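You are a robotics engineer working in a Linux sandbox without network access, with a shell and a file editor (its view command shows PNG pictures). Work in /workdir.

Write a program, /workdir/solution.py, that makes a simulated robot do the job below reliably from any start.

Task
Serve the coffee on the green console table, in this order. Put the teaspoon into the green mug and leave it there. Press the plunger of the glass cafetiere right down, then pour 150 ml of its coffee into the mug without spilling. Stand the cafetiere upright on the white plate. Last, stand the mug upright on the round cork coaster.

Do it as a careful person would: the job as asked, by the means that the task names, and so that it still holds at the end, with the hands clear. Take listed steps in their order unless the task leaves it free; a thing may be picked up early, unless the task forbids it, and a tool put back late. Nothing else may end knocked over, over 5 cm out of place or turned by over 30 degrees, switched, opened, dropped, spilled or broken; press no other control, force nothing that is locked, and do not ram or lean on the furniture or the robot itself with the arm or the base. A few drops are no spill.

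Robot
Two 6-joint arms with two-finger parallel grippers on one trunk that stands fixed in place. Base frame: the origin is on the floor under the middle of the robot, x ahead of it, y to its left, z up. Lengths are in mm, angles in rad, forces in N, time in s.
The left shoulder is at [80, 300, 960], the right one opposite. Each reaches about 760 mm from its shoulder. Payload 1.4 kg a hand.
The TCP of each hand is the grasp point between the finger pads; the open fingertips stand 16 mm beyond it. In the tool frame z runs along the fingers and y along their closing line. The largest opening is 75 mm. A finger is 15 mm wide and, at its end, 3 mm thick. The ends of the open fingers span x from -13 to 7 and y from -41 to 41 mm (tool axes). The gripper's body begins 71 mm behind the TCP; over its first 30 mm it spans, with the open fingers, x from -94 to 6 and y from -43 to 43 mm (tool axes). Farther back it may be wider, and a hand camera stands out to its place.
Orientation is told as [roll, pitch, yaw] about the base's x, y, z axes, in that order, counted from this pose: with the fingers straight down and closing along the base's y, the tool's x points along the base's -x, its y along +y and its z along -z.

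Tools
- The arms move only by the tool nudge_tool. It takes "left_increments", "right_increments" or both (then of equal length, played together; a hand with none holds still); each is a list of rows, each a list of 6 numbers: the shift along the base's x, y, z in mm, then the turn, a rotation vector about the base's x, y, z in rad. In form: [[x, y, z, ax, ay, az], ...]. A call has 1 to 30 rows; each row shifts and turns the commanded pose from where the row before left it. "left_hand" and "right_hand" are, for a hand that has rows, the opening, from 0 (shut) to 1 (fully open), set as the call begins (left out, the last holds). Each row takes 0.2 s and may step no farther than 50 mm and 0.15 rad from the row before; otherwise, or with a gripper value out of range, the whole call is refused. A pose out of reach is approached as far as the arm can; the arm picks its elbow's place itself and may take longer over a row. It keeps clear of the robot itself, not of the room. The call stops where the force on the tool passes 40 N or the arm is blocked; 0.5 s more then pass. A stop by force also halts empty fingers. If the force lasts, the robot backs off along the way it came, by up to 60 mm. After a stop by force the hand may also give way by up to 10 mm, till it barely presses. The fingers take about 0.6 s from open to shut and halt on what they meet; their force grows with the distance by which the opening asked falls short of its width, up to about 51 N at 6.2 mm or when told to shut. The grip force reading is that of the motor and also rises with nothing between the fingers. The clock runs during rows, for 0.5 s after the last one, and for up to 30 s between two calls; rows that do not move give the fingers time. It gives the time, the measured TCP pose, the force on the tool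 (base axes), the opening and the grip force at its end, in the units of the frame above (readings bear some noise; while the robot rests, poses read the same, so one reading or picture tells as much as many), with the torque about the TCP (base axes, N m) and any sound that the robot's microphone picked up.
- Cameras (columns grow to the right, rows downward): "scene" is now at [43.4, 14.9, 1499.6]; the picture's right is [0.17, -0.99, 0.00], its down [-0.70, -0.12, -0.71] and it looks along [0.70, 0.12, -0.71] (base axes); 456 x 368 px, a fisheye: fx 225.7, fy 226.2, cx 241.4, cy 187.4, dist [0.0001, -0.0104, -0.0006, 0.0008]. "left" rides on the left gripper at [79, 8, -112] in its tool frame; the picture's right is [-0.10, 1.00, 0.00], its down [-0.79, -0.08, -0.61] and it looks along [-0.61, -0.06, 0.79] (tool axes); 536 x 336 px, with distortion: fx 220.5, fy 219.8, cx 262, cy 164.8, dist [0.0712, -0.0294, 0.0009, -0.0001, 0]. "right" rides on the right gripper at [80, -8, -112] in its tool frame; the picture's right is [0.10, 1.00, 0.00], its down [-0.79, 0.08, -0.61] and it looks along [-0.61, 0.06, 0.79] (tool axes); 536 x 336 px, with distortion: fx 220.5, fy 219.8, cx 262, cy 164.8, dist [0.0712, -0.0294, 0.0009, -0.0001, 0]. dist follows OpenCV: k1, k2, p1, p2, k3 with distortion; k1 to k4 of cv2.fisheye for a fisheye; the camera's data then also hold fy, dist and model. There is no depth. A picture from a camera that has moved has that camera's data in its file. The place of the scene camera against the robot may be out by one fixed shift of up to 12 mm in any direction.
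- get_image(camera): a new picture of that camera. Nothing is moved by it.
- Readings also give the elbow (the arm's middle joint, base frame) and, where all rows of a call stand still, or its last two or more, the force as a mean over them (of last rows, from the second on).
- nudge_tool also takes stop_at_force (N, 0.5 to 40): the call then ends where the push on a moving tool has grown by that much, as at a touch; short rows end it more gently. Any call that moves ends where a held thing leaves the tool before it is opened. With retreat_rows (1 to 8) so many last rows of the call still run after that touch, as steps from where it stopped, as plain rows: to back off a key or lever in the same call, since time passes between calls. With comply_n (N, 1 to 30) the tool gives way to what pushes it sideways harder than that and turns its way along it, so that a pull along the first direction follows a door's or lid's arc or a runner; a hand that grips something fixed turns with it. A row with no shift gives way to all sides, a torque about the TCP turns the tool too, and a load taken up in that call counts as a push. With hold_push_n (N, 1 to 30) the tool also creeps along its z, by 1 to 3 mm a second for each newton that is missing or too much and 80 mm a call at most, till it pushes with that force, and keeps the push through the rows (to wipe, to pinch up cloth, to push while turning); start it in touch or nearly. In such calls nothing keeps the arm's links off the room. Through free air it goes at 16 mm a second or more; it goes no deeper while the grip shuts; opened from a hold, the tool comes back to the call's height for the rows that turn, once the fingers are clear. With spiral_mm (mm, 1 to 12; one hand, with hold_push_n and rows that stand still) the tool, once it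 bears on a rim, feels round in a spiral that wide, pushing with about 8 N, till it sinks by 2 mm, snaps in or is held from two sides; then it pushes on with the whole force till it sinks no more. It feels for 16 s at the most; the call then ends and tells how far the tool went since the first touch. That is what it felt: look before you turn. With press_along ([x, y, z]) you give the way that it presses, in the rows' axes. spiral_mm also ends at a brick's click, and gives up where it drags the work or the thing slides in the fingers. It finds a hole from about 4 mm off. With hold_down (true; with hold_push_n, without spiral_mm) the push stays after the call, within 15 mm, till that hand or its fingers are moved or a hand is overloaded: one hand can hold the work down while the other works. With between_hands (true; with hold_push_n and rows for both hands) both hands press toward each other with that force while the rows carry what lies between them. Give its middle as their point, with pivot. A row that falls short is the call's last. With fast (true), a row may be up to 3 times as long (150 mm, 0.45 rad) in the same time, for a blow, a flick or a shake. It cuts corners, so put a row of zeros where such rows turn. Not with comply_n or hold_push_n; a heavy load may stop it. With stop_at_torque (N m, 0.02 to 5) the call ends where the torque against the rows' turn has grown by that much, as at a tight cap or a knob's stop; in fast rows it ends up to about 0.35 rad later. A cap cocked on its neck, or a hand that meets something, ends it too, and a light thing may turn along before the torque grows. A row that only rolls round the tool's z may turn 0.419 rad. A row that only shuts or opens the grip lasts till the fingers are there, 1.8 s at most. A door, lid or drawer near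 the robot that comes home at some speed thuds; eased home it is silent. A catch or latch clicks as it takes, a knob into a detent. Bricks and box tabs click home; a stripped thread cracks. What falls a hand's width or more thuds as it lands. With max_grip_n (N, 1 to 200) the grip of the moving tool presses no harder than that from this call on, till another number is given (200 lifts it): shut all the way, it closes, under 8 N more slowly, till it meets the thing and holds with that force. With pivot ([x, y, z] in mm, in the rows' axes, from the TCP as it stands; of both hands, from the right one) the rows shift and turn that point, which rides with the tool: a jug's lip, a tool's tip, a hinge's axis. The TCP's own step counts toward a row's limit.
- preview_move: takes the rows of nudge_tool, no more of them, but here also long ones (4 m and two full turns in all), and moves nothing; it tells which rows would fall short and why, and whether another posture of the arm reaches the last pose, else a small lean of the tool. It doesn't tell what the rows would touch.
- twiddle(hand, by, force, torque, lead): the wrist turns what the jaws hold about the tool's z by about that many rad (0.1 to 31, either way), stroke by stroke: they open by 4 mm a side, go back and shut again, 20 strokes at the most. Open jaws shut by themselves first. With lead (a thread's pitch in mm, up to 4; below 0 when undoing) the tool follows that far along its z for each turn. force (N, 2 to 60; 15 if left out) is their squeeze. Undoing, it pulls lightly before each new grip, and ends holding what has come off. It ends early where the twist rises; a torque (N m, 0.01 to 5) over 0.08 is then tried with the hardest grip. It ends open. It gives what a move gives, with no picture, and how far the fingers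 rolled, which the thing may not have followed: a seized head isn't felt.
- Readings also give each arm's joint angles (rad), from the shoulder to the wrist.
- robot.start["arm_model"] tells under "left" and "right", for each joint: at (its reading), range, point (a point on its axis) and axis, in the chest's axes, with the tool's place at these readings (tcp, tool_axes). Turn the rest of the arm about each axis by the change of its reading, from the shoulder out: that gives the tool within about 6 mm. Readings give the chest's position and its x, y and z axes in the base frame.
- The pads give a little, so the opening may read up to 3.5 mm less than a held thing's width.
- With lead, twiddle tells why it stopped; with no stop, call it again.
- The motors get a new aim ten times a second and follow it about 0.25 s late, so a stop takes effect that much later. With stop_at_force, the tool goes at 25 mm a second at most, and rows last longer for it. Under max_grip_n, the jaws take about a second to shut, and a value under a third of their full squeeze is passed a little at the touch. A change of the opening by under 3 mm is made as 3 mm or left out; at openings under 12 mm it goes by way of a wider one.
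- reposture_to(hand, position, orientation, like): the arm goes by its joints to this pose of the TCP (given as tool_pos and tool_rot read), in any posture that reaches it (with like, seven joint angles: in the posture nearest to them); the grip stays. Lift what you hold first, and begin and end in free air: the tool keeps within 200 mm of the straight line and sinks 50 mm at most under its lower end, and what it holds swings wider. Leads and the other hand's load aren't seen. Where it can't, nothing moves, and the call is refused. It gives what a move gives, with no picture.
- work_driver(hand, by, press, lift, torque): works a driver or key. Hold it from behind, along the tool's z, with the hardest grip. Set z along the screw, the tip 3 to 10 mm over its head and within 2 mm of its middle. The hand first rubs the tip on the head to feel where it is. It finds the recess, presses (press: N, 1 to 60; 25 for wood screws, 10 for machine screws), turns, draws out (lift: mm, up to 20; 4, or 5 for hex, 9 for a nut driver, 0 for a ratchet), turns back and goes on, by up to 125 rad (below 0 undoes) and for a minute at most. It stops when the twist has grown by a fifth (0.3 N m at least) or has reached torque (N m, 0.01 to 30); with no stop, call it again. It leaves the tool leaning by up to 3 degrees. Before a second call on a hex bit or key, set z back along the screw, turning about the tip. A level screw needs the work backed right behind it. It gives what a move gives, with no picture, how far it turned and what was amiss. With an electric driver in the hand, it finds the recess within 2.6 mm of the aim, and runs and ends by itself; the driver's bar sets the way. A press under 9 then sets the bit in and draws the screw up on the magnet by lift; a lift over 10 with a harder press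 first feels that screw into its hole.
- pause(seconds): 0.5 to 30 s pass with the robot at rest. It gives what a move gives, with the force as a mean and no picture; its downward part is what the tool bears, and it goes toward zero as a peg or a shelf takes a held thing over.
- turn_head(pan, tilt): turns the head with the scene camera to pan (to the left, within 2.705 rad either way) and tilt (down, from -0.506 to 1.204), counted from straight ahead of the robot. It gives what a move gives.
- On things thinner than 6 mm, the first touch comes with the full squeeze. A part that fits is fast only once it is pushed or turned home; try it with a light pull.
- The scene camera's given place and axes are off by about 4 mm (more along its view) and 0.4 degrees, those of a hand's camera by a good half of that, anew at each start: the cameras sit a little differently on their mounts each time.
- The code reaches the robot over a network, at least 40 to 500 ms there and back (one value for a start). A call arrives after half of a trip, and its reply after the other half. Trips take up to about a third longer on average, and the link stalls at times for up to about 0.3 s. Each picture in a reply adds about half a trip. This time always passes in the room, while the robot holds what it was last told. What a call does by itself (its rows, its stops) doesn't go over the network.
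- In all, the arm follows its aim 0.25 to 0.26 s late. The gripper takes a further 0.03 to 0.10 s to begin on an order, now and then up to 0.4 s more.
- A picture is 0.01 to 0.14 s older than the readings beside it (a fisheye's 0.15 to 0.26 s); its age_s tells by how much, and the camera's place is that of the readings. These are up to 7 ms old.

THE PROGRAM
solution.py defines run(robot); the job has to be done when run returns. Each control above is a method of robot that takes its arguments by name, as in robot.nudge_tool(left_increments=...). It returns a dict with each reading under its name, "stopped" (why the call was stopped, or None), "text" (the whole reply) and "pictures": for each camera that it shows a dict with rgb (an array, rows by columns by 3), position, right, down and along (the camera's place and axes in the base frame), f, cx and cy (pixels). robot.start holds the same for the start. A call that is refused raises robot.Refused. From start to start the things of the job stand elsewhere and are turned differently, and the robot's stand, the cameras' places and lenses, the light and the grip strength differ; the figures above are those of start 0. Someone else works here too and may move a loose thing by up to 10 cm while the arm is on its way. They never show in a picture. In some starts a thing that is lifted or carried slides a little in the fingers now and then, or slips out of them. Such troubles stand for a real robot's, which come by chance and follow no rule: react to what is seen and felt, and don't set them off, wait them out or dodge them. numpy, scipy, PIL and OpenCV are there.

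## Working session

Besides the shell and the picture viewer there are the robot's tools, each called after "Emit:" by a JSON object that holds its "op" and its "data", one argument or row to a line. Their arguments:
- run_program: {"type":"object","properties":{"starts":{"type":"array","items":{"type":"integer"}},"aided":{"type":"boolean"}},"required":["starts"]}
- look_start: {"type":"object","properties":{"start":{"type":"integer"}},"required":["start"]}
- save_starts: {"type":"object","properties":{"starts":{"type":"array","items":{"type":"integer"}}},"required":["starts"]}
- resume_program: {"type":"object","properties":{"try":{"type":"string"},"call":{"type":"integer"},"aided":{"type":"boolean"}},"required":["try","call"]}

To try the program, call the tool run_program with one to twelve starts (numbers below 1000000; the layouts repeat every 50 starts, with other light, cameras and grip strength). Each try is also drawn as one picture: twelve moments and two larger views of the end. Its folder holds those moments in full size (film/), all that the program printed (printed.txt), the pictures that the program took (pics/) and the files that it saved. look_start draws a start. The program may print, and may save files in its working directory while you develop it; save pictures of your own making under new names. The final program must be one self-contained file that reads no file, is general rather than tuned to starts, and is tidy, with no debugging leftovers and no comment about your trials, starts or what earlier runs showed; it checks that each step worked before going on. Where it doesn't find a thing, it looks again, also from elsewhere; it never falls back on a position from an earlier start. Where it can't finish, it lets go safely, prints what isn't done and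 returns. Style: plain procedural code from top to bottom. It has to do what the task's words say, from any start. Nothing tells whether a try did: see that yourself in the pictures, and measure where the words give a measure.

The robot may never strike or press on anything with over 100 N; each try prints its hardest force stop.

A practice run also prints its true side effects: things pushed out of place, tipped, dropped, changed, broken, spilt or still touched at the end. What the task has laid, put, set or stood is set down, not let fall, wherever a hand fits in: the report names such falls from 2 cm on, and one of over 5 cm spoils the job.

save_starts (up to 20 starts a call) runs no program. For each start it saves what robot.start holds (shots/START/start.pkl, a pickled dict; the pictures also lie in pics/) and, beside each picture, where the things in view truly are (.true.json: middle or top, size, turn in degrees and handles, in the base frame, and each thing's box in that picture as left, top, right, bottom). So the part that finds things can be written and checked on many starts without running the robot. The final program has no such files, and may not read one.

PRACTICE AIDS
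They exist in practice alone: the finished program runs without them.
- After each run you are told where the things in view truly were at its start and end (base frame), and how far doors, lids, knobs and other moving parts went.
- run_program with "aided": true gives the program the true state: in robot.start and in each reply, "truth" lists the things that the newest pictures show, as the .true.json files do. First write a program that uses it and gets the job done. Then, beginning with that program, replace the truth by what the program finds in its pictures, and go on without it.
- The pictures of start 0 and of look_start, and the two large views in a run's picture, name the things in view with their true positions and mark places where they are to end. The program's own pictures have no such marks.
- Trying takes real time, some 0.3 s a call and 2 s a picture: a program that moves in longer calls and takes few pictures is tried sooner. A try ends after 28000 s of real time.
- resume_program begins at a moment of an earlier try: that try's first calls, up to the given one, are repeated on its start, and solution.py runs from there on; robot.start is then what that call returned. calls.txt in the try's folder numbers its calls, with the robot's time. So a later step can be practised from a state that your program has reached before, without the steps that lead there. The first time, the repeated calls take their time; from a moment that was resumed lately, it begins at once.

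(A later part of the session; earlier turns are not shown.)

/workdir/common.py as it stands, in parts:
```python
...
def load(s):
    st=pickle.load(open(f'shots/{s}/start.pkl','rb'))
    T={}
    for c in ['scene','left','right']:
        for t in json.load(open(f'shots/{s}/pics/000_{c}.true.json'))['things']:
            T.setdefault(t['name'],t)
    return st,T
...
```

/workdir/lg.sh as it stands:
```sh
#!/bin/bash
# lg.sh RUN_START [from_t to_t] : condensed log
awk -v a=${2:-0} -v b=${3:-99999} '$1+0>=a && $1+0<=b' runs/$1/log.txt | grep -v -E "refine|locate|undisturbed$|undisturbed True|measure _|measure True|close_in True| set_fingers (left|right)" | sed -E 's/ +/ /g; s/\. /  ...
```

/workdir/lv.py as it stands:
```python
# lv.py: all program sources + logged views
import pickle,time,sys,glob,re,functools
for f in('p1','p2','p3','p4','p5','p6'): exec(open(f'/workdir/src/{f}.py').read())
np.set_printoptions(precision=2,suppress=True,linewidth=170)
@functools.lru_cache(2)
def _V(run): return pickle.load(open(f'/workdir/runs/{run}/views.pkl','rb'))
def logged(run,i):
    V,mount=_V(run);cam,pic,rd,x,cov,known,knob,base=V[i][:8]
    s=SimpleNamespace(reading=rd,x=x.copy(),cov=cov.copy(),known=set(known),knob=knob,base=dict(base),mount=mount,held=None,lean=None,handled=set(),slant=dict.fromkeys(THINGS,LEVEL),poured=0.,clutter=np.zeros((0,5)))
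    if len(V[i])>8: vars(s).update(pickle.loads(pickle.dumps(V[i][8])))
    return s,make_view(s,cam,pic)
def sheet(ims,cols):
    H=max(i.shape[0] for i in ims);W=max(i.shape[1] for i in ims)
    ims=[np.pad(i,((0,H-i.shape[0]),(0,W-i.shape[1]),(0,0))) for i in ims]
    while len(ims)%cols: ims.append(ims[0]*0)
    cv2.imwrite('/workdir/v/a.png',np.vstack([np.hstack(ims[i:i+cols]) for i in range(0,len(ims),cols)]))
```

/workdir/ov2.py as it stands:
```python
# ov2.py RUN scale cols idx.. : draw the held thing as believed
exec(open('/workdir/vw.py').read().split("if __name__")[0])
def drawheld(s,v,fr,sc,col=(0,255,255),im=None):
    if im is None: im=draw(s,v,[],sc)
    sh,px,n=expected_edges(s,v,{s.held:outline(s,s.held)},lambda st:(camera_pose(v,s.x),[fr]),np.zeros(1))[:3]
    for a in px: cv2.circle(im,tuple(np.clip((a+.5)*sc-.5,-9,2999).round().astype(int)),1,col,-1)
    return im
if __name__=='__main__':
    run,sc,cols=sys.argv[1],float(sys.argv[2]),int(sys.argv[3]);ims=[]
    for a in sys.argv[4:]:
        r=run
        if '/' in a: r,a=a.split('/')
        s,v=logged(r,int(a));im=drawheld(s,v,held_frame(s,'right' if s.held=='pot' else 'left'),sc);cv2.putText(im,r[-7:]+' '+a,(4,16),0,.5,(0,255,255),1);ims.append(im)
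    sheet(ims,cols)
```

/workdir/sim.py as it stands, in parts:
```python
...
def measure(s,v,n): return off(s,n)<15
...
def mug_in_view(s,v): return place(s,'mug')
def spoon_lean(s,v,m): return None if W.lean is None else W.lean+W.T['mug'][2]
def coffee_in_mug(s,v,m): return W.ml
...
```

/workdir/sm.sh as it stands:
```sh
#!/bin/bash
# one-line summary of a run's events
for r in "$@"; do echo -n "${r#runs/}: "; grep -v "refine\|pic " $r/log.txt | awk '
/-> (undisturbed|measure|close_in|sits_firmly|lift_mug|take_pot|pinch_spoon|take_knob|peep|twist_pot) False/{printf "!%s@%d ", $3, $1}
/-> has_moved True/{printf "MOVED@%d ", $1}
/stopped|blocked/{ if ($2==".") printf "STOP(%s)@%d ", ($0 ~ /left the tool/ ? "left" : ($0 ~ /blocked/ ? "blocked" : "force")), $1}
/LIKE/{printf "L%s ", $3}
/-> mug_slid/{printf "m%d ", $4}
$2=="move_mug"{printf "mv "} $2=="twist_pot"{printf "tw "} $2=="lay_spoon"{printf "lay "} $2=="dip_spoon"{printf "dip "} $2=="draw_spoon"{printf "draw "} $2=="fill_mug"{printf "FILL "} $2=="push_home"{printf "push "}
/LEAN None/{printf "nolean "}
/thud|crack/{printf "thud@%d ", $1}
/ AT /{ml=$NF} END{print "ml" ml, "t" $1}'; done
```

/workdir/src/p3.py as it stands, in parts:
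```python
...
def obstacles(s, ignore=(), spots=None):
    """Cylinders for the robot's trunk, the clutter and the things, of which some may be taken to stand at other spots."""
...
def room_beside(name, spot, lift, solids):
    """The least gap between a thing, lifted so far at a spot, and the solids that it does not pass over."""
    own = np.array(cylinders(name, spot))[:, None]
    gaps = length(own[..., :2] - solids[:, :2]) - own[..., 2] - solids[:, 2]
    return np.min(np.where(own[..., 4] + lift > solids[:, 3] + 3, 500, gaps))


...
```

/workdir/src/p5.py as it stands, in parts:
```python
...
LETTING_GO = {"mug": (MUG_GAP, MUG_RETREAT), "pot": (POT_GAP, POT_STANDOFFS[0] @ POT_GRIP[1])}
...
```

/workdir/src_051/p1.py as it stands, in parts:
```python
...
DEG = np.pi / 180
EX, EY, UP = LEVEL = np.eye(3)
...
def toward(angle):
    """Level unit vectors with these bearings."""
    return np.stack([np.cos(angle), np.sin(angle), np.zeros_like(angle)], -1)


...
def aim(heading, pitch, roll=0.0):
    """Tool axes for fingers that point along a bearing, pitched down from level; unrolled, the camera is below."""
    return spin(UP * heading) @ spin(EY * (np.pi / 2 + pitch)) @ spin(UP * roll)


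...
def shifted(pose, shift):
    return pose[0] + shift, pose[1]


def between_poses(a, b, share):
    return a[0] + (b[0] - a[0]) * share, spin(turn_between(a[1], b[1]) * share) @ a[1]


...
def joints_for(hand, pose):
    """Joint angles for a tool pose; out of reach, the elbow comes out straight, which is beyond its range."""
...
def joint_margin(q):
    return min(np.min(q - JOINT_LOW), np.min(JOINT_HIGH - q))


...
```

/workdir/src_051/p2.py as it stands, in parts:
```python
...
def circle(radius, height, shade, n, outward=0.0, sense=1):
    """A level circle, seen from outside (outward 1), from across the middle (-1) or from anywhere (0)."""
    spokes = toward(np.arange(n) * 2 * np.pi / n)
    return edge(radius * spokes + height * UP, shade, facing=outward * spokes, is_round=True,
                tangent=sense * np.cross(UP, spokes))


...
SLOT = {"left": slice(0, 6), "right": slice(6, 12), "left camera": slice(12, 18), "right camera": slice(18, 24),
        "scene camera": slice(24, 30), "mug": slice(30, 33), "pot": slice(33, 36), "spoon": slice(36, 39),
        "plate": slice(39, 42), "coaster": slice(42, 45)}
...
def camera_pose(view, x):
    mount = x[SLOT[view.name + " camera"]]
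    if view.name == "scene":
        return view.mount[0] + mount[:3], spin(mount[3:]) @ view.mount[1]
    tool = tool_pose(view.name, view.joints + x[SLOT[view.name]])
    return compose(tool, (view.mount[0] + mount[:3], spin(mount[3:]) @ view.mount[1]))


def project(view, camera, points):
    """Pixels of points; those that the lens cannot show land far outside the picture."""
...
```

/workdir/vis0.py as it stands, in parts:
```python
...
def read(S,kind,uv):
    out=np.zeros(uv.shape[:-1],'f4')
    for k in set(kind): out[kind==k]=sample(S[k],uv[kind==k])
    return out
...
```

```bash
cd /workdir; ./sm.sh runs/053*; for r in 157 159 161 162 163 165; do echo $r $(grep " ML " runs/053_start$r/log.txt | awk '$3>0{printf "%s(%s) ", $3, $5}'); done; W=190 ./lg.sh 053_start158 95 260
```

```text
053_start157: dip push mv m0 tw L0.87 FILL L0.91 L0.87 L0.66 L0.90 L0.79 L0.92 m-1 m0 ml156 t481.9
053_start158: dip push mv STOP(left)@129 mv STOP(left)@172 mv m-3 tw tw L0.27 !sits_firmly@329 ml0 t486.6
053_start159: dip push STOP(blocked)@97 mv m0 L0.88 FILL L0.94 L0.94 L0.81 L0.91 L0.75 L0.72 m-1 m-1 ml151 t360.4
053_start161: lay dip push mv m0 L0.93 FILL L0.96 L0.87 L0.92 L0.90 L0.74 L0.94 m0 m0 ml152 t408.6
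053_start162: dip push STOP(blocked)@127 tw tw L0.78 FILL L0.93 L0.90 L0.75 L0.74 L0.75 L0.83 m0 m0 ml154 t477.0
053_start163: lay dip push mv m-1 L0.86 FILL L0.97 L0.65 L0.90 L0.81 L0.88 L0.90 L0.83 m-6 m-8 ml144 t477.3
053_start164: dip nolean nolean nolean nolean nolean nolean nolean nolean nolean nolean nolean nolean nolean nolean nolean nolean ml0 t440.9
053_start165: dip push STOP(blocked)@95 tw L0.91 FILL L0.99 STOP(blocked)@231 L0.94 L0.71 L0.56 L0.87 L0.90 m-4 m-4 ml158 t376.2
157 85(46.7) 85(48.0) 85(48.3) 88(49.3) 78(50.3) 84(51.4) 88(55.6) 84(56.3) 90(59.6) 63(61.1) 21(64.7) 43(66.3) 84(67.6) 107(67.8) 123(67.9) 129(68.2) 135(68.4) 139(68.5) 144(68.5) 150(68.5) 156(55.2)
159 24(63.9) 52(65.5) 78(66.6) 105(67.0) 120(67.0) 124(66.9) 128(67.3) 136(67.5) 148(67.7) 151(54.0)
161 11(62.5) 16(63.9) 53(65.4) 78(66.4) 102(67.0) 123(67.0) 135(67.3) 135(67.5) 145(67.5) 152(54.2)
162 8(62.9) 26(64.5) 58(65.2) 77(66.4) 110(66.9) 113(67.1) 121(67.1) 127(67.6) 137(67.9) 137(67.9) 140(67.9) 144(68.3) 146(68.1) 154(54.7)
163 29(63.8) 65(65.2) 91(65.6) 101(65.9) 117(66.5) 122(66.8) 144(66.9) 144(53.6)
165 8(63.0) 25(63.8) 46(65.3) 78(66.4) 99(66.9) 119(67.3) 128(67.7) 135(67.8) 143(67.8) 143(67.9) 152(68.0) 158(54.0)
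 95.3  l 5 <[492 43 1133] h-31 p8 r-0> err [-1.8 -2.2 -3.6] [0.1 0.4 -0.4] lag 3 F [3.9,-2.7,2.8] gap 51.7 0.0 w0.0 
 95.3 pic 18 left
 95.3 knob_height _
 95.3 -> knob_height 211.00
 95.3 -> press_plunger True
 95.3 travel left <[310 410 1100] h-25 p38 r0> gap=0
 101.1  l 24 <[310 410 1100] h-25 p38 r-0> err [-2.8 -2 -1.9] [0 0.4 -0] lag 1 F [2.4,2.9,4.7] gap 0.0 33.3 w0.0 
 101.1 pic 19 scene
 101.1 pic 20 left
 101.1 pic 21 right
 101.1 AT coaster [457.3 433.6 -2.1] mug [577.3 199.8 -19.1] plate [492.7 -254.4 -0.5] pot [551.6 8.6 88.5] knob 209.0 lean 25 ml 0
 101.1 SNAP 3 calls 50
 101.1 pour_coffee
 101.1 place_mug
 101.1 move_mug (2.22,<[-6 40 92] h8 p48 r0>,[425 136 0.2])
 101.1 lift_mug <[-6 40 92] h8 p48 r0>
 101.1 close_in left mug <[-6 40 92] h8 p48 r0> _ 36.00
 101.1 travel left <[553 246 1077] h-11 p48 r0> 36.00
 119.4  l 26 <[553 246 1077] h-11 p48 r-0> err [-0.9 -1.8 -1.1] [-0.2 -0 -0.1] lag 5 F [-5.5,1.4,-3.6] gap 35.9 0.0 w0.0 
 119.4 pic 22 scene
 119.4 pic 23 right
 119.4 pic 24 left
 121.8  l 4 <[567 242 1023] h-11 p48 r0> err [-0.4 -2 -1.4] [0.3 0.2 0.2] lag 5 F [-1.7,0.4,0.7] gap 35.9 0.1 w0.0 
 123.0  l 3 <[583 239 1004] h-11 p48 r0> err [1 -2 4.3] [0 -1 -0.6] lag 5 F [-6.6,1.0,-2.3] gap 35.9 0.0 w0.0 
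 123.7  l 1 <[583 239 1004] h-11 p48 r0> err [-0 1.1 -1.8] [0 0.2 0.3] lag 3 F [-1.5,0.7,0.7] gap 35.9 0.0 w0.0 
 125.5 -> set_fingers 6.30
 127.1  l 5 <[583 239 1024] h-15 p48 r-6> err [-0.8 0.7 -4.3] [0.2 0.4 0.1] lag 26 F [-5.2,0.3,-7.7] gap 6.3 56.2 w3.4 
 127.1 -> lift_mug True
 129.4  l 15 <[412 174 1024] h15 p48 r-6> err [111.5 38.8 14.9] [-1.1 -3.7 -8.1] lag 0 F [-0.8,1.2,-1.1] gap 0.0 43.8 w3.4 stopped in row 7 (left hand): the held thing left the tool; the com
 129.4 release left
 129.4 let_go left 36.00 [-15 0 -65]
 130.2  l 1 <[523 213 1039] h5 p44 r-8> err [0 -0 0.1] [0 0 0] lag 0 F [-0.4,0.0,-0.2] gap 0.0 43.2 w0.0 
 131.6 -> set_fingers 35.90
 133.1  l 5 <[487 212 1095] h5 p44 r-8> err [-0.2 -2 0.2] [-0.1 0.1 -0.1] lag 6 F [-1.9,1.8,-5.4] gap 35.9 0.0 w0.0 
 133.1 -> place_mug False
 133.1 -> pour_coffee False
 133.1 travel left <[310 410 1100] h-25 p38 r0> gap=0
 138.2  l 21 <[310 410 1100] h-25 p38 r-0> err [-2.2 -2 -0.1] [0.1 0.2 0] lag 1 F [1.0,-3.9,-1.5] gap 0.0 43.0 w0.0 
 138.2 pic 25 scene
 138.2 pic 26 left
 138.2 pic 27 right
 138.2 AT coaster [457.1 433.9 -2.1] mug [541.8 201.5 -7.5] plate [492.7 -254.1 -0.7] pot [551.6 8.8 88.7] knob 209.0 lean 25 ml 0
 138.2 SNAP 4 calls 67
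 138.2 pour_coffee
 138.2 place_mug
 138.2 move_mug (2.06,<[-3 -40 92] h-4 p48 r-0>,[425 136 0.4])
 138.2 lift_mug <[-3 -40 92] h-4 p48 r-0>
 138.2 close_in left mug <[-3 -40 92] h-4 p48 r-0> _ 36.00
 138.2 travel left <[502 168 1077] h-12 p48 r-0> 36.00
 162.5  l 24 <[502 168 1077] h-12 p48 r-0> err [1.1 -2 2.5] [-0.4 -0.5 -0.2] lag 3 F [-2.1,1.1,-1.2] gap 35.9 0.1 w0.0 
 162.5 pic 28 scene
 162.5 pic 29 right
 162.5 pic 30 left
 165.2  l 4 <[515 163 1023] h-12 p48 r-0> err [-1 -1.4 1.6] [-0 0.2 0.1] lag 8 F [0.1,0.0,2.0] gap 35.9 0.0 w0.0 
 166.4  l 3 <[531 160 1004] h-12 p48 r-0> err [-0.7 -0.9 2.2] [-0 0 -0.5] lag 5 F [-4.4,1.6,-1.5] gap 35.9 0.0 w0.0 
 168.0 -> set_fingers 5.70
 169.6  l 5 <[531 160 1024] h-7 p48 r6> err [-1.2 -0.1 -0.9] [0.3 0.5 -0.1] lag 24 F [-5.4,3.7,-7.6] gap 5.7 56.0 w3.4 
 169.6 -> lift_mug True
 172.8  l 15 <[438 98 1024] h23 p48 r6> err [57.5 32.6 18.4] [0.2 -3 -0.1] lag 0 F [0.5,0.2,-0.2] gap 0.0 43.0 w3.4 stopped in row 10 (left hand): the held thing left the tool; the commanded
 172.8 release left
 172.8 let_go left 36.00 [-15 0 -65]
 173.6  l 1 <[495 130 1042] h22 p45 r5> err [-0 0 -0.1] [0 0 0] lag 0 F [0.3,0.0,0.1] gap 0.0 43.4 w0.0 
 175.0 -> set_fingers 35.90
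 176.5  l 5 <[463 116 1099] h22 p45 r5> err [-0.6 -0.3 1] [-0 -0.1 -0.1] lag 2 F [-4.7,5.5,-5.8] gap 35.9 0.1 w0.0 
 176.5 -> place_mug False
 176.5 -> pour_coffee False
 176.5 travel left <[310 410 1100] h-25 p38 r0> gap=0
 184.3  l 32 <[310 410 1100] h-25 p38 r-0> err [-1.3 0.1 -1.5] [0.3 -0.1 -0.2] lag 2 F [1.5,-0.5,0.5] gap 0.0 43.4 w0.0 
 184.3 pic 31 scene
 184.3 pic 32 left
 184.3 pic 33 right
 184.3 AT coaster [456.2 433.8 -2.1] mug [495.2 173.3 22.3] plate [492.5 -253.9 -0.9] pot [550.7 8.2 88.8] knob 209.0 lean 25 ml 0
 184.3 SNAP 5 calls 84
 184.3 pour_coffee
 184.3 place_mug
 184.3 move_mug (1.76,<[-25 -32 92] h-39 p48 r-0>,[425 108 0.4])
 184.3 lift_mug <[-25 -32 92] h-39 p48 r-0>
 184.3 close_in left mug <[-25 -32 92] h-39 p48 r-0> _ 36.00
 184.3 travel left <[453 143 1077] h-16 p48 r-0> 36.00
 205.9  l 21 <[453 143 1077] h-16 p48 r-0> err [-0.8 1.1 1] [-0.1 -0.1 -0.2] lag 5 F [-6.2,2.9,-3.5] gap 35.9 0.1 w0.0 
 205.9 pic 34 scene
 205.9 pic 35 right
 205.9 pic 36 left
 208.5  l 4 <[467 138 1023] h-16 p48 r-0> err [-1.2 -0.8 -1.6] [0 0.2 0.2] lag 4 F [0.8,0.0,2.1] gap 35.9 0.0 w0.0 
 209.6  l 3 <[483 133 1004] h-16 p48 r-0> err [-0 0.6 0] [0.1 0 -0.2] lag 5 F [-3.9,0.7,-1.6] gap 35.9 0.1 w0.0 
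 211.2 -> set_fingers 6.30
 212.8  l 5 <[483 133 1024] h-12 p48 r6> err [-1.3 -0.8 -1.8] [0.3 0.4 -0.2] lag 24 F [-2.5,3.1,-5.9] gap 6.3 56.4 w3.4 
 212.8 -> lift_mug True
 216.4  l 15 <[414 69 1024] h-12 p48 r6> err [-2 0.4 -5.9] [0.6 1 -0.2] lag 23 F [3.5,-2.4,-1.6] gap 6.3 56.3 w3.4 
 217.2  l 1 <[414 69 1024] h-12 p48 r6> err [1 -1.4 1.4] [-0.3 -0.4 0.2] lag 30 F [4.4,-4.9,-1.2] gap 6.3 56.1 w4.0 
 217.2 set_down left [425 108 0.4]
 217.2 mug_slid left
 217.2 pic 37 left
 217.2 -> mug_slid -3.53
 220.2  l 10 <[415 65 1000] h-16 p48 r0> err [1 3.9 6.1] [0.6 -1.3 0.3] lag 6 F [0.4,0.0,2.1] gap 6.3 56.1 w0.0 
 220.2 release left
 220.2 let_go left 36.00 [-15 0 -65]
 220.9  l 1 <[415 65 1000] h-16 p48 r0> err [0.4 2.9 5.6] [0.5 -1.1 0.3] lag 12 F [0.1,1.7,3.8] gap 6.3 55.6 w0.0 
 223.1 -> set_fingers 36.30
 224.7  l 5 <[384 74 1059] h-16 p48 r0> err [-2.4 -0 -0.4] [0 0.3 -0.4] lag 7 F [-0.3,0.7,-2.4] gap 36.3 0.1 w0.0 
 224.7 -> place_mug False
 224.7 -> pour_coffee False
 224.7 travel left <[310 410 1100] h-25 p38 r0> gap=0
 230.1  l 23 <[310 410 1100] h-25 p38 r-0> err [-2.1 -0.2 -1.6] [-0 0.4 -0] lag 2 F [2.0,1.8,4.3] gap 0.0 41.0 w0.0 
 230.1 pic 38 scene
 230.1 pic 39 left
 230.1 pic 40 right
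 230.1 AT coaster [456.1 433.9 -2.1] mug [431.9 114.7 18.6] plate [492.4 -254.2 -1] pot [550.9 7.8 88.5] knob 209.0 lean 25 ml 0
 230.1 SNAP 6 calls 103
 230.1 pour_coffee
 230.1 place_mug
 230.1 -> place_mug True
 230.1 twist_pot 2.99
 230.1 take_knob right 204.00 -0.14 0.28
 230.1 close_in right pot <[0 0 206] h-96 p16 r-0> _ 52.00
 230.1 travel right <[484 17 1137] h-8 p16 r0> 52.00
 247.4  r 33 <[484 17 1137] h-8 p16 r0> err [1.6 -0.6 8.7] [1 -0.6 -0.3] lag 8 F [1.6,0.6,4.0] gap 52.4 0.1 w0.0 
 247.4 pic 41 scene
 247.4 pic 42 left
 247.4 pic 43 right
 249.9  r 5 <[549 7 1118] h-8 p16 r0> err [0.2 -0.8 1.7] [-0.1 -0 -0.7] lag 4 F [-9.2,-8.6,-5.4] gap 52.4 0.2 w0.0 
 251.3 -> set_fingers 24.50
 251.3 -> take_knob True
 256.0  r 20 <[549 7 1117] h72 p16 r-0> err [2.2 -4.2 2.8] [-0.2 -0.4 -1.5] lag 5 F [-9.9,-3.1,-0.3] gap 24.5 55.9 w0.0 
 256.0 let_go right 52.00 [0 0 -70]
 256.7  r 1 <[549 7 1117] h72 p16 r-0> err [1.1 -2.1 3.2] [-0.4 -0.3 -1.1] lag 7 F [-3.3,-1.8,0.0] gap 24.5 56.1 w0.0 
 258.1 -> set_fingers 51.50
 259.7  r 5 <[528 -57 1136] h72 p16 r-0> err [2.7 -1.2 -3.3] [-0.6 0.3 -0.6] lag 6 F [6.4,2.0,2.5] gap 51.5 0.1 w0.0 
 259.7 -> pour_coffee False
 259.7 travel right <[310 -410 1100] h25 p38 r-0> gap=0
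```

View /workdir/runs/053_start158/film.png

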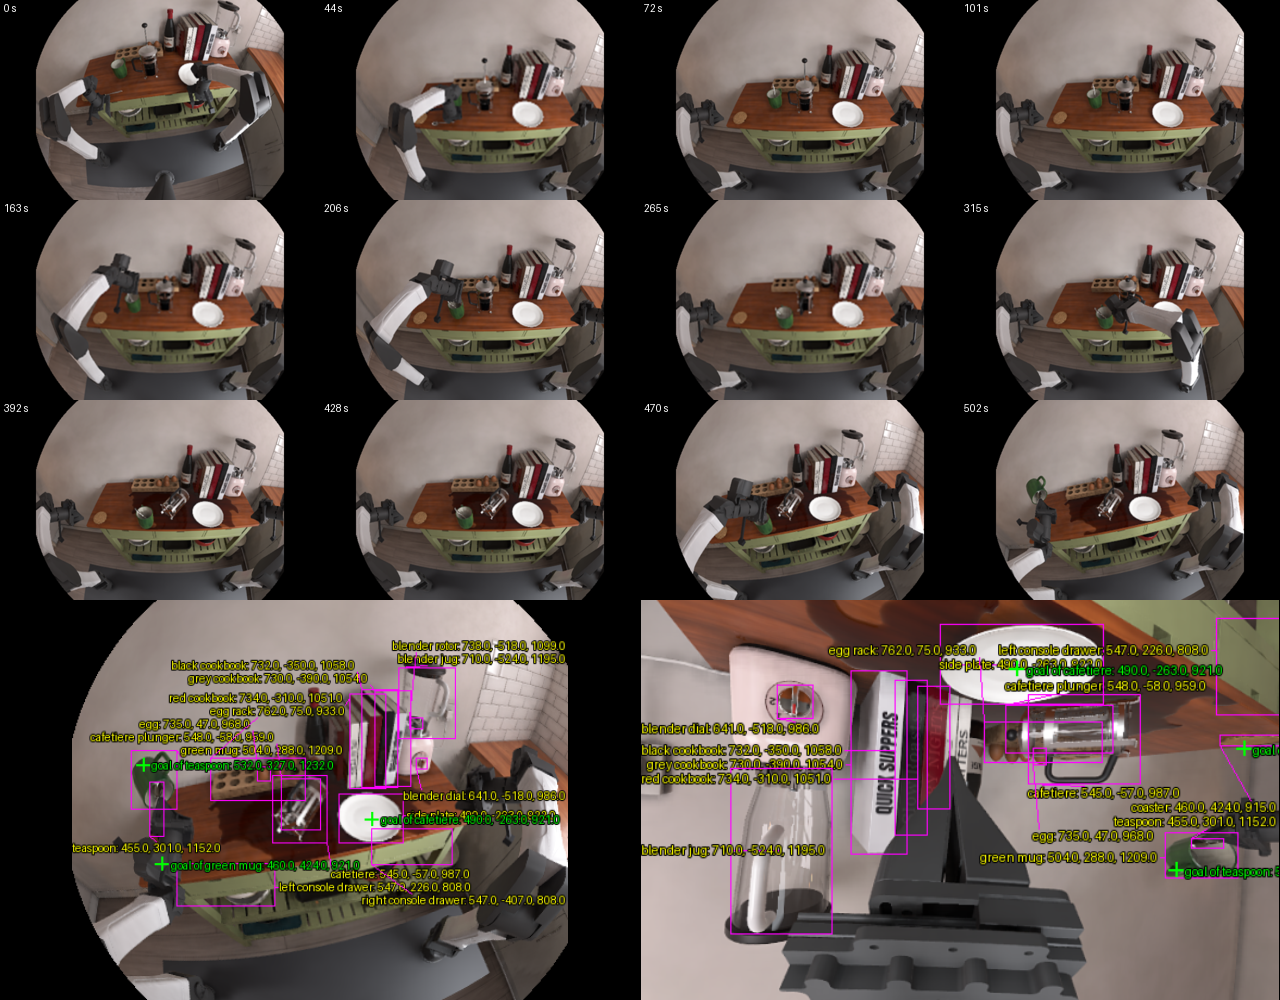

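```bash
cd /workdir && W=190 ./lg.sh 053_start158 305 400 | head -60; grep "pic " runs/053_start158/log.txt | awk '$1>310 && $1<400' | head -20
```

```text
 312.4  r 37 <[438 -37 1004] h-35 p18 r-0> err [-2.6 -2.8 -1.4] [-0.9 0.9 -0.4] lag 4 F [0.6,1.4,0.8] gap 40.9 0.0 w0.0 
 312.4 pic 53 scene
 312.4 pic 54 left
 312.4 pic 55 right
 315.0  r 4 <[482 -68 988] h-34 p18 r-0> err [1.5 -2.8 -3.3] [-0.7 0.5 -0.9] lag 4 F [-0.8,1.7,-0.2] gap 40.9 0.1 w0.0 
 315.0 pic 56 scene
 315.0 pic 57 left
 315.0 pic 58 right
 316.8  r 1 <[482 -68 988] h-34 p18 r-0> err [0.3 0.4 -1.9] [-0.1 0.5 0.2] lag 6 F [0.2,1.6,-1.1] gap 40.9 0.0 w0.0 
 318.5  r 6 <[520 -93 984] h-34 p18 r-0> err [-3.2 0 -0.4] [-0.5 0.7 0.4] lag 5 F [-0.6,3.1,1.5] gap 40.9 0.1 w0.0 
 319.9 -> set_fingers 11.20
 319.9 pic 59 right
 319.9 -> take_pot True
 319.9 peep -0.35 _
 319.9 travel left <[395 148 1190] h-51 p36 r-90> 0
 324.4  l 18 <[395 148 1190] h-51 p36 r-90> err [-0.2 1.4 -0.8] [-0.2 -0 -0.1] lag 5 F [0.6,0.3,0.7] gap 0.0 40.8 w0.0 
 324.4 pic 60 left
 324.4 part mug [-0.6 0.6 1.8] 0.63
 324.4 LEAN 78
 324.4 ML 0 tilt 1.2
 324.4 -> peep True
 329.4  r 19 <[397 -93 1010] h-34 p18 r2> err [4.6 2.9 3.1] [3.6 -2.2 -1.3] lag 49 F [1.6,-0.6,-8.7] gap 12.2 55.7 w8.7 
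 329.4 sits_firmly right
 329.4 pic 61 right
 329.4 LIKE 0.27 [-12 -14]
 329.4 -> sits_firmly False
 329.4 release right
 333.1  r 15 <[520 -93 1048] h-33 p18 r2> err [8.3 6.8 21.8] [6.3 -5.2 -1] lag 53 F [-3.9,-3.9,-9.9] gap 11.6 55.9 w8.7 
 333.1 set_down right [581.2 8 -2.2]
 336.7  r 15 <[536 -76 1006] h-35 p18 r0> err [12.8 14.2 48.4] [8.5 -8.8 -0.4] lag 48 F [0.9,0.4,6.8] gap 11.6 56.1 w0.0 
 336.7 let_go right 41.00 [10.3 -0 -96.5]
 337.7  r 1 <[549 -62 1054] h-31 p15 r12> err [-1.7 1.8 0.9] [0.3 0.6 0.6] lag 3 F [-1.8,-2.2,-1.9] gap 11.6 55.9 w0.0 
 339.5 -> set_fingers 41.40
 341.3  r 7 <[469 -10 1070] h-31 p15 r12> err [21.5 -13.3 2.3] [0.7 -0.2 0.1] lag 27 F [-1.8,-6.7,-2.6] gap 41.4 0.0 w0.0 
 341.3 -> pour_coffee False
 341.3 travel left <[310 410 1100] h-25 p38 r0> gap=0
 345.6  l 18 <[310 410 1100] h-25 p38 r-0> err [-1 0.4 -2.3] [0.2 0.3 -0] lag 3 F [1.5,1.0,2.8] gap 0.0 41.0 w0.0 
 345.6 travel right <[310 -410 1100] h25 p38 r-0> gap=0
 354.3  r 37 <[310 -410 1100] h25 p38 r0> err [20.4 -13.4 -5] [-0.1 0.4 -0.8] lag 28 F [0.2,2.1,-2.0] gap 0.0 26.7 w0.0 
 354.3 pic 62 scene
 354.3 pic 63 left
 354.3 pic 64 right
 354.3 travel left <[320 270 1170] h-12 p40 r0>
 364.3  l 13 <[320 270 1170] h-12 p40 r-0> err [-0.8 0.2 0.7] [-0.1 -0.5 0.1] lag 6 F [-0.1,1.1,-5.1] gap 0.0 41.8 w0.0 
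 364.3 travel right <[320 -270 1170] h12 p40 r-0>
 367.9  r 14 <[320 -270 1170] h12 p40 r0> err [21.3 -14.7 -1.8] [-0.4 -0.1 -0.4] lag 27 F [0.0,-1.0,-3.2] gap 0.0 27.0 w0.0 
 369.1 pic 65 scene
 369.1 pic 66 left
 369.1 pic 67 right
 369.1 travel left <[310 410 1100] h-25 p38 r0> gap=0
 379.3  l 13 <[310 410 1100] h-25 p38 r-0> err [-1.9 -0.8 -4.2] [-0.3 0.7 0.1] lag 1 F [0.1,-2.9,-2.0] gap 0.0 40.9 w0.0 
 379.3 travel right <[310 -410 1100] h25 p38 r-0> gap=0
 382.6  r 13 <[310 -410 1100] h25 p38 r0> err [20.9 -14.6 -5.3] [-0 0.7 -0.5] lag 27 F [0.3,3.4,-3.2] gap 0.0 27.1 w0.0 
 384.0 pic 68 scene
 384.0 pic 69 left
 384.0 pic 70 right
 384.0 AT coaster [454.9 433.5 -2.1] mug [432.1 112 19] plate [491.2 -256.9 -1.5] knob 209.0 lean 60 ml 0
 384.0 SNAP 9 calls 174
 391.4 pic 71 scene
 391.4 pic 72 left
 312.4         pic 53 scene
 312.4         pic 54 left
 312.4       pic 55 right
 315.0         pic 56 scene
 315.0         pic 57 left
 315.0       pic 58 right
 319.9     pic 59 right
 324.4     pic 60 left
 329.4     pic 61 right
 354.3 pic 62 scene
 354.3 pic 63 left
 354.3 pic 64 right
 369.1 pic 65 scene
 369.1 pic 66 left
 369.1 pic 67 right
 384.0 pic 68 scene
 384.0 pic 69 left
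 384.0 pic 70 right
 391.4 pic 71 scene
 391.4 pic 72 left
```

```bash
cd /workdir && awk '$0 ~ /33[0-9]\.|34[0-2]\./' runs/053_start158/calls.txt | cut -c1-260 | head -20; python - <<'EOF'
import pickle
V,_=pickle.load(open('/workdir/runs/053_start158/views.pkl','rb'))
print(V[61][2]['text'][:1500])
V,_=pickle.load(open('/workdir/runs/052_start154/views.pkl','rb'))
print(V[104][2]['text'][:700])
EOF
python ov2.py 053_start158 1.2 2 59 61
```

```text
152 333.1 s nudge_tool
153 336.7 s nudge_tool
154 337.7 s nudge_tool
155 339.5 s nudge_tool
156 341.3 s nudge_tool
time: 329.4
left_tool_pos: [391.9, 139.1, 1195.3]
left_tool_rot: [-0.972, -0.091, 0.666]
left_force: [-0.6, -0.2, -1.8]
left_torque: [-0.02, 0.02, -0.06]
left_finger_gap: 0.0
left_gripper_force: 41.6
left_joint angles: [0.113, -0.077, 0.0, 1.396, 0.991, 0.986, 0.995]
left_elbow: [60.0, 299.8, 1223.0]
right_tool_pos: [404.8, -97.6, 1009.3]
right_tool_rot: [0.227, -1.229, -0.858]
right_force: [1.6, -0.6, -8.7]
right_torque: [-0.28, 0.46, 0.07]
right_finger_gap: 12.2
right_gripper_force: 55.7
right_joint angles: [0.895, 0.305, 0.0, 1.641, 1.028, 2.805, 1.471]
right_elbow: [121.8, -223.2, 1211.9]
right joints allow a turn about the tool's z of: [0.524, -3.665]
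chest position: [0.1, -0.1, 959.9]
chest axes: [[1.0, 0.0, -0.0001], [0.0, 1.0, 0.0], [0.0001, 0.0, 1.0]]
head pan, tilt: [-0.002, 0.801]
time: 431.0
left_tool_pos: [467.1, 292.0, 1147.7]
left_tool_rot: [1.759, 0.414, -1.545]
left_force: [0.7, 0.3, -0.5]
left_torque: [-0.03, 0.07, -0.04]
left_finger_gap: 5.0
left_gripper_force: 58.4
left_joint angles: [0.162, -0.239, 0.0, 2.581, -0.944, 1.681, -2.011]
left_elbow: [18.1, 307.1, 1216.0]
right_tool_pos: [310.2, -412.8, 1099.7]
right_tool_rot: [-0.023, -0.897, 0.454]
right_force: [-0.4, 0.8, 0.1]
right_torque: [0.01, 0.01, 0.02]
right_finger_gap: 0.0
right_gripper_force: 31.8
right_joint angles: [-0.778, -0.255, 0.0, 1.703, 1.271, 0.754, -1.035]
right_elbow: [27.0, -266.9, 1215.2]
left joints allow a turn about the tool's z of: [0.0, -3.84]
chest position: [0.2, -0.1, 960.0]
chest
```

View /workdir/v/a.png

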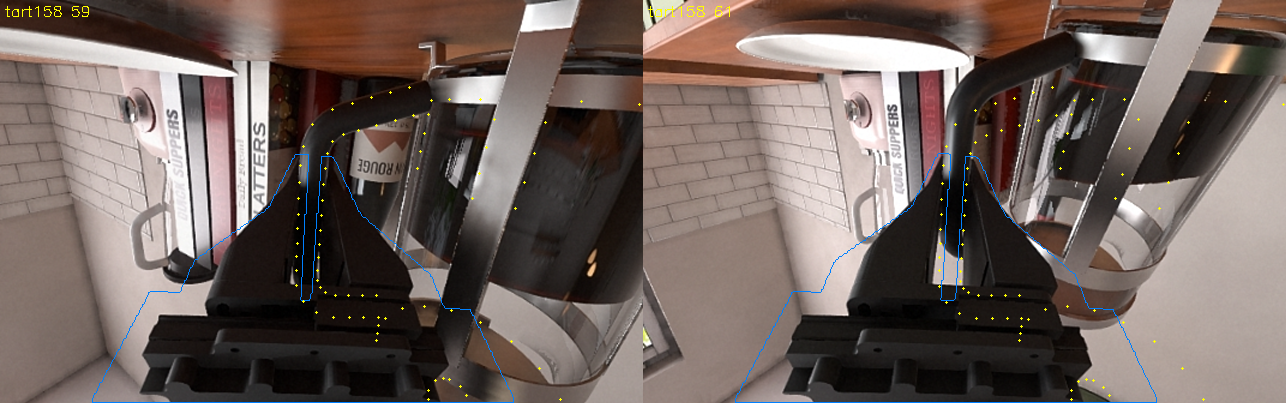

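```bash
cd /workdir && cat > t44.py <<'EOF'
exec(open('lv.py').read())
s,v=logged('053_start158',61)
arm=s.arm['right']
for f in (0,.2,.4,.6,.8,1):
    p=shifted(arm.goal,f*arm.goal[1]@LETTING_GO['pot'][1]); q=joints_for('right',p); print(f,p[0],q,'%.2f'%joint_margin(q))
print(room_beside('pot',s.x[SLOT['pot']],0,obstacles(s,['pot','plate'])), s.x[SLOT['pot']], s.x[SLOT['mug']])
print('off',s.x[SLOT['right']])
for a in np.linspace(0,1,8):
    p=between_poses((np.array([549,-62,1054.]),aim(-31*DEG,15*DEG,12*DEG)),(np.array([469,-10,1070.]),aim(-31*DEG,15*DEG,12*DEG)),a); print(joints_for('right',p)-s.x[SLOT['right']])
import pickle
st=pickle.load(open('shots/0/start.pkl','rb'))
print([(j['range']) for j in st['arm_model']['right']['joints']] if 'joints' in st['arm_model']['right'] else st['arm_model']['right'])
EOF
OMP_NUM_THREADS=1 python t44.py 2>&1 | cut -c1-900
```

```text
0 [ 397.31  -92.93 1010.  ] [0.92 0.3  1.64 1.04 1.25 1.45] 0.25
0.2 [ 381.67  -82.17 1014.08] [0.98 0.35 1.57 1.24 1.25 1.62] 0.25
0.4 [ 366.04  -71.4  1018.16] [1.03 0.39 1.49 1.43 1.25 1.79] 0.07
0.6 [ 350.41  -60.63 1022.24] [1.08 0.44 1.42 1.6  1.24 1.94] -0.10
0.8 [ 334.77  -49.86 1026.32] [1.13 0.49 1.34 1.76 1.22 2.09] -0.26
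1 [ 319.14  -39.09 1030.4 ] [1.18 0.54 1.27 1.9  1.19 2.21] -0.40
17.06285880550101 [451.98  -2.64  -2.2 ] [432.06 113.73   0.32]
off [ 0.02 -0.   -0.    0.01  0.01  0.03]
[0.69 0.57 1.23 0.48 1.15 0.84]
[0.72 0.56 1.22 0.54 1.17 0.89]
[0.75 0.56 1.21 0.61 1.19 0.94]
[0.78 0.56 1.18 0.69 1.21 1.  ]
[0.8  0.57 1.15 0.78 1.23 1.07]
[0.83 0.59 1.1  0.88 1.25 1.15]
[0.86 0.61 1.05 0.99 1.26 1.23]
[0.89 0.64 0.98 1.12 1.27 1.33]
{'at': [-0.27088, 0.12758, 0.0, 2.07851, 0.93148, 1.57656, -0.2817], 'range': [[-2.58309, 3.01942], [-1.53589, 2.05949], [0.0, 0.0], [0.03491, 3.05433], [-1.53589, 1.53589], [0.03491, 3.10669], [-2.05949, 2.05949]], 'point': [[60.0, -300.0, -40.9], [79.3, -305.3, 0.0], [79.3, -305.3, 0.0], [111.7, -314.3, 261.9], [336.0, -376.6, 164.7], [374.3, -387.3, 90.9], [336.3, -377.0, 55.4]], 'axis': [[0.0, 0.0, 1.0], [0.2676, 0.9635, 0.0], [0.0, 0.0, 0.0], [0.2676, 0.9635, 0.0], [0.2676, 0.9635, 0.0], [-0.9635, 0.2676, -0.0039], [0.0023, -0.0066, -1.0]], 'slides': [False, False, False, False, False, False, False], 'tcp': [292.6, -378.3, -75.6], 'tool_axes': [[-0.9999, -0.0107, -0.0022], [-0.0107, 0.9999, -0.0067], [0.0023, -0.0066, -1.0]]}
```

```bash
cd /workdir && cat > solution.py <<'EOF'
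import numpy as np
def run(robot):
    r = robot.nudge_tool(right_increments=[[-80/7, 52/7, 16/7, 0, 0, 0]] * 7)
    print({k: v for k, v in r.items() if k not in ('pictures', 'text') and not k.startswith(('left', 'chest', 'head'))})
    print([l for l in r['text'].split('\n') if not l.startswith(('left', 'right', 'chest', 'head'))])
    r = robot.nudge_tool(right_increments=[[0, 0, 0, 0, 0, 0]] * 3)
    print(r['right_tool_pos'], [l for l in r['text'].split('\n') if not l.startswith(('left', 'right', 'chest', 'head'))])
    r = robot.nudge_tool(right_increments=[[10, -10, 0, 0, 0, 0]] * 3)
    print(r['right_tool_pos'], [l for l in r['text'].split('\n') if not l.startswith(('left', 'right', 'chest', 'head'))])
    r = robot.nudge_tool(left_increments=[[0, 0, 40, 0, 0, 0]] * 12)
    print(r['left_tool_pos'], r['stopped'], [l for l in r['text'].split('\n') if not l.startswith(('left', 'right', 'chest', 'head'))])
EOF
```

```text
(no output)
```

Emit:
{"op": "resume_program", "data": {
  "try": "053_start158",
  "call": 155
}}

```text
start 158: the program ran to its end; ended at 345 s after 4 calls; force stops 0; side effects: cafetiere tipped; spilled 394 ml or g; something was spilt; picture: runs/054_start158/film.png
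truly, at the start (base frame, mm): teaspoon middle [432.0, 249.0, 919.0], turned 102.0 degrees; green mug middle [597.0, 184.0, 962.0], turned -21.0 degrees; cafetiere plunger middle [552.0, 0.0, 1115.0], slid to 0.2 (shut 0.0, open 118.0); cafetiere middle [553.0, 28.0, 996.0], turned 88.0 degrees; side plate middle [490.0, -263.0, 922.0], turned 79.0 degrees; coaster middle [460.0, 424.0, 915.0], turned -33.0 degrees; left console drawer middle [547.0, 226.0, 808.0], slid to 0.0 (shut 0.0, open 270.0); fork middle [598.0, 227.0, 798.0], turned -180.0 degrees; middle console drawer middle [547.0, -90.0, 808.0], slid to 0.0 (shut 0.0, open 270.0); right console drawer middle [547.0, -407.0, 808.0], slid to 0.0 (shut 0.0, open 270.0); colander middle [590.0, 245.0, 604.0], turned -145.0 degrees; cafetiere lid middle [552.0, 0.0, 1094.0], turned 88.0 degrees; mixing bowl middle [590.0, 245.0, 578.0], turned -180.0 degrees; blender dial middle [641.0, -518.0, 986.0], turned to 0.0 degrees (shut 0.0, open 90.0)
truly, at the end (base frame, mm): teaspoon middle [433.0, 115.0, 976.0], turned -109.0 degrees; green mug middle [450.0, 113.0, 962.0], turned 19.0 degrees; cafetiere middle [545.0, -57.0, 987.0], turned -149.0 degrees; side plate middle [490.0, -263.0, 922.0], turned 79.0 degrees; coaster middle [460.0, 424.0, 915.0], turned -33.0 degrees; cafetiere lid middle [625.0, -115.0, 961.0], turned -144.0 degrees; egg middle [735.0, -8.0, 968.0], turned 180.0 degrees; egg middle [735.0, 47.0, 968.0], turned 180.0 degrees; middle console drawer middle [547.0, -90.0, 808.0], slid to 0.0 (shut 0.0, open 270.0); wine bottle middle [785.0, -155.0, 1072.0], turned -130.0 degrees; egg middle [789.0, -63.0, 968.0], turned -180.0 degrees; cream cookbook middle [738.0, -249.0, 1039.0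], turned -180.0 degrees; egg middle [789.0, -8.0, 968.0], turned -180.0 degrees; recipe notebook middle [757.0, -222.0, 1014.0], turned -180.0 degrees; egg rack middle [762.0, 75.0, 933.0], turned -180.0 degrees; white cookbook middle [737.0, -276.0, 1041.0], turned 180.0 degrees
truly, parts that move: cafetiere plunger slides from 0 (shut) to 118 (open) mm: 0.2 at the start, 0.2 to 118 on the way, 117.3 at the end; left console drawer slides from 0 (shut) to 270 (open) mm: 0 at the start, 0 to 0 on the way, 0 at the end; middle console drawer slides from 0 (shut) to 270 (open) mm: 0 at the start, 0 to 0 on the way, 0 at the end; right console drawer slides from 0 (shut) to 270 (open) mm: 0 at the start, 0 to 0 on the way, 0 at the end; blender dial turns from 0 (shut) to 90 (open) degrees: 0 at the start, 0 to 0 on the way, 0 at the end; blender rotor turns from 0 (shut) to 360 (open) degrees: -0 at the start, -0 to -0 on the way, -0 at the end
{'stopped': None, 'time': 341.2, 'right_tool_pos': [493.4, -33.9, 1069.5], 'right_tool_rot': [0.562, -1.243, -1.145], 'right_force': [-2.1, -6.7, -1.9], 'right_torque': [0.07, 0.04, 0.02], 'right_finger_gap': 41.4, 'right_gripper_force': 0.0, 'right_joint angles': [0.838, 0.588, 0.0, 1.063, 0.942, 2.815, 1.178], 'right_elbow': [171.0, -175.9, 1179.8], 'right hand out of reach, approached as far as the arm can': 'row 6 (row 6: the arm would meet the other arm; short by 10.0 mm and 0.0 rad)', "right joints allow a turn about the tool's z of": [0.873, 0.0]}
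['time: 341.2']
[493.4, -33.8, 1069.6] ['time: 342.4']
[524.1, -61.1, 1063.3] ['time: 343.6']
[401.2, 136.6, 1297.3] None ['time: 344.7']
```

```bash
cd /workdir && grep -B4 "LEAN" runs/053_start164/log.txt | grep "pic" | head -3; grep -B3 " ML " runs/053_start157/log.txt | grep "pic\| ML" | awk '{printf "%s %s | ", $2,$3}'; echo; grep -B4 "LEAN" runs/053_start154/log.txt 2>/dev/null | head -1;  grep -B4 "LEAN None" runs/052_start154/log.txt | grep pic
```

```text
ML 0 | ML 0 | pic 47 | ML 0 | pic 48 | ML 85 | pic 49 | ML 85 | pic 50 | ML 85 | pic 51 | ML 88 | pic 52 | ML 0 | pic 53 | ML 78 | pic 54 | ML 84 | pic 55 | ML 0 | pic 56 | ML 0 | pic 57 | ML 0 | pic 58 | ML 0 | pic 59 | ML 0 | pic 60 | ML 88 | pic 61 | ML 84 | pic 62 | ML 0 | pic 63 | ML 0 | pic 64 | ML 0 | pic 65 | ML 90 | pic 66 | ML 0 | pic 67 | ML 63 | pic 68 | ML 0 | pic 69 | ML 0 | pic 70 | ML -2 | pic 71 | ML 0 | pic 72 | ML 21 | pic 73 | ML 43 | pic 74 | ML 84 | pic 75 | ML 107 | pic 76 | ML 123 | pic 77 | ML 129 | pic 78 | ML 135 | pic 79 | ML 139 | pic 80 | ML 144 | pic 81 | ML 150 | pic 82 | ML 156 | 
```

```bash
cd /workdir && grep "pic\|LEAN" runs/053_start164/log.txt | grep -B1 LEAN | head -6; grep "pic\|LEAN" runs/052_start154/log.txt | grep -B1 "LEAN None"; cat > t45.py <<'EOF'
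exec(open('lv.py').read())
ims=[]
for a in sys.argv[1:]:
    run,i=a.split('/'); s,v=logged(run,int(i))
    if 'peep' or 1: measure(s,v,'mug')
    cam=camera_pose(v,s.x); mug=mug_in_view(s,v)
    c=project(v,cam,mug+85*UP).astype(int); K=3;R=66
    im=cv2.copyMakeBorder(v.picture['rgb'][...,::-1],100,100,100,100,0)[c[1]+100-R:c[1]+100+R,c[0]+100-R:c[0]+100+R]
    im=cv2.resize(im,None,fx=K,fy=K,interpolation=cv2.INTER_CUBIC)
    for p in project(v,cam,mug+40.2*toward(np.arange(0,360,10)*DEG)+99*UP): cv2.circle(im,tuple(((p-c+R+.5)*K).astype(int)),1,(0,0,255),-1)
    im=cv2.rotate(im,cv2.ROTATE_90_CLOCKWISE); cv2.putText(im,a[-10:],(4,16),0,.5,(0,255,255),1)
    print(a,spoon_lean(s,v,mug),coffee_in_mug(s,v,mug),cam[0]-mug)
    ims.append(im)
sheet(ims,3)
EOF
```

```text
  72.3     pic 11 left
  72.3     LEAN None
  74.5     pic 12 left
  74.5     LEAN None
--
 114.4     pic 22 left
 246.5     pic 48 left
 246.5     LEAN None
```

```bash
cd /workdir && OMP_NUM_THREADS=1 python t45.py 053_start164/11 053_start164/12 052_start154/48 053_start157/47 053_start157/48 053_start157/67; W=170 ./lg.sh 053_start164 45 125 | grep -v " l \| r " | head -50
```

```text
053_start164/11 None 0.0 [-123.76   -3.03  226.54]
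053_start164/12 None 0.0 [-123.39   -1.04  226.46]
052_start154/48 None 0.0 [-142.84   79.04  283.35]
053_start157/47 0.2617993877991494 0.0 [-158.66   54.54  335.22]
053_start157/48 0.2617993877991494 85.90020658159482 [-158.66   54.42  335.25]
053_start157/67 0.3141592653589793 69.28892591316378 [-158.29   54.07  335.39]
 49.9 -> set_fingers 7.00
 49.9 -> pinch_spoon True
 51.4 dip_spoon left <[-83 0 16] h-0 p60 r180>
 51.4 travel left <[611 71 1138] h-48 p14 r-9>
 56.9 has_moved mug
 56.9 pic 8 scene
 56.9 pic 9 left
 56.9 pic 10 right
 56.9 -> has_moved False
 63.1 let_go left 26.00 [-14.4 -2.3 -73.7]
 65.4 -> set_fingers 25.90
 67.3 peep -0.35
 67.3 travel left <[619 64 1080] h-31 p36 r-90> 0
 72.3 pic 11 left
 72.3 part mug [-0.3 0.8 0.6] 0.68
 72.3 LEAN None
 72.3 ML 0 
 72.3 -> peep True
 72.3 peep -1.05
 72.3 travel left <[618 66 1080] h-31 p36 r-90> 0
 74.5 pic 12 left
 74.5 part mug [0.1 0.6 0.1] 0.67
 74.5 LEAN None
 74.5 ML 0 
 74.5 -> peep True
 74.5 -> spoon_into_mug False
 74.5 travel left <[310 410 1100] h-25 p38 r0> gap=0
 82.5 pic 13 scene
 82.5 pic 14 left
 82.5 pic 15 right
 82.5 travel left <[320 270 1170] h-12 p40 r0>
 88.6 travel right <[320 -270 1170] h12 p40 r-0>
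 93.3 pic 16 scene
 93.3 pic 17 left
 93.3 pic 18 right
 93.3 travel left <[310 410 1100] h-25 p38 r0> gap=0
 99.8 travel right <[310 -410 1100] h25 p38 r-0> gap=0
 104.7 pic 19 scene
 104.7 pic 20 left
 104.7 pic 21 right
 104.7 AT coaster [610.6 270.8 2] mug [622 47 155.2] plate [558 -344.5 -0.5] pot [679.8 -103.5 173.8] knob 327.0 lean None ml 0
 104.7 SNAP 2 calls 46
 104.7 spoon_into_mug
 104.7 peep -0.35
 104.7 travel left <[619 66 1080] h-31 p36 r-90> 0
 114.4 pic 22 left
 114.4 part mug [-0.1 0.7 0.4] 0.67
 114.4 LEAN None
 114.4 ML 0 
 114.4 -> peep True
```

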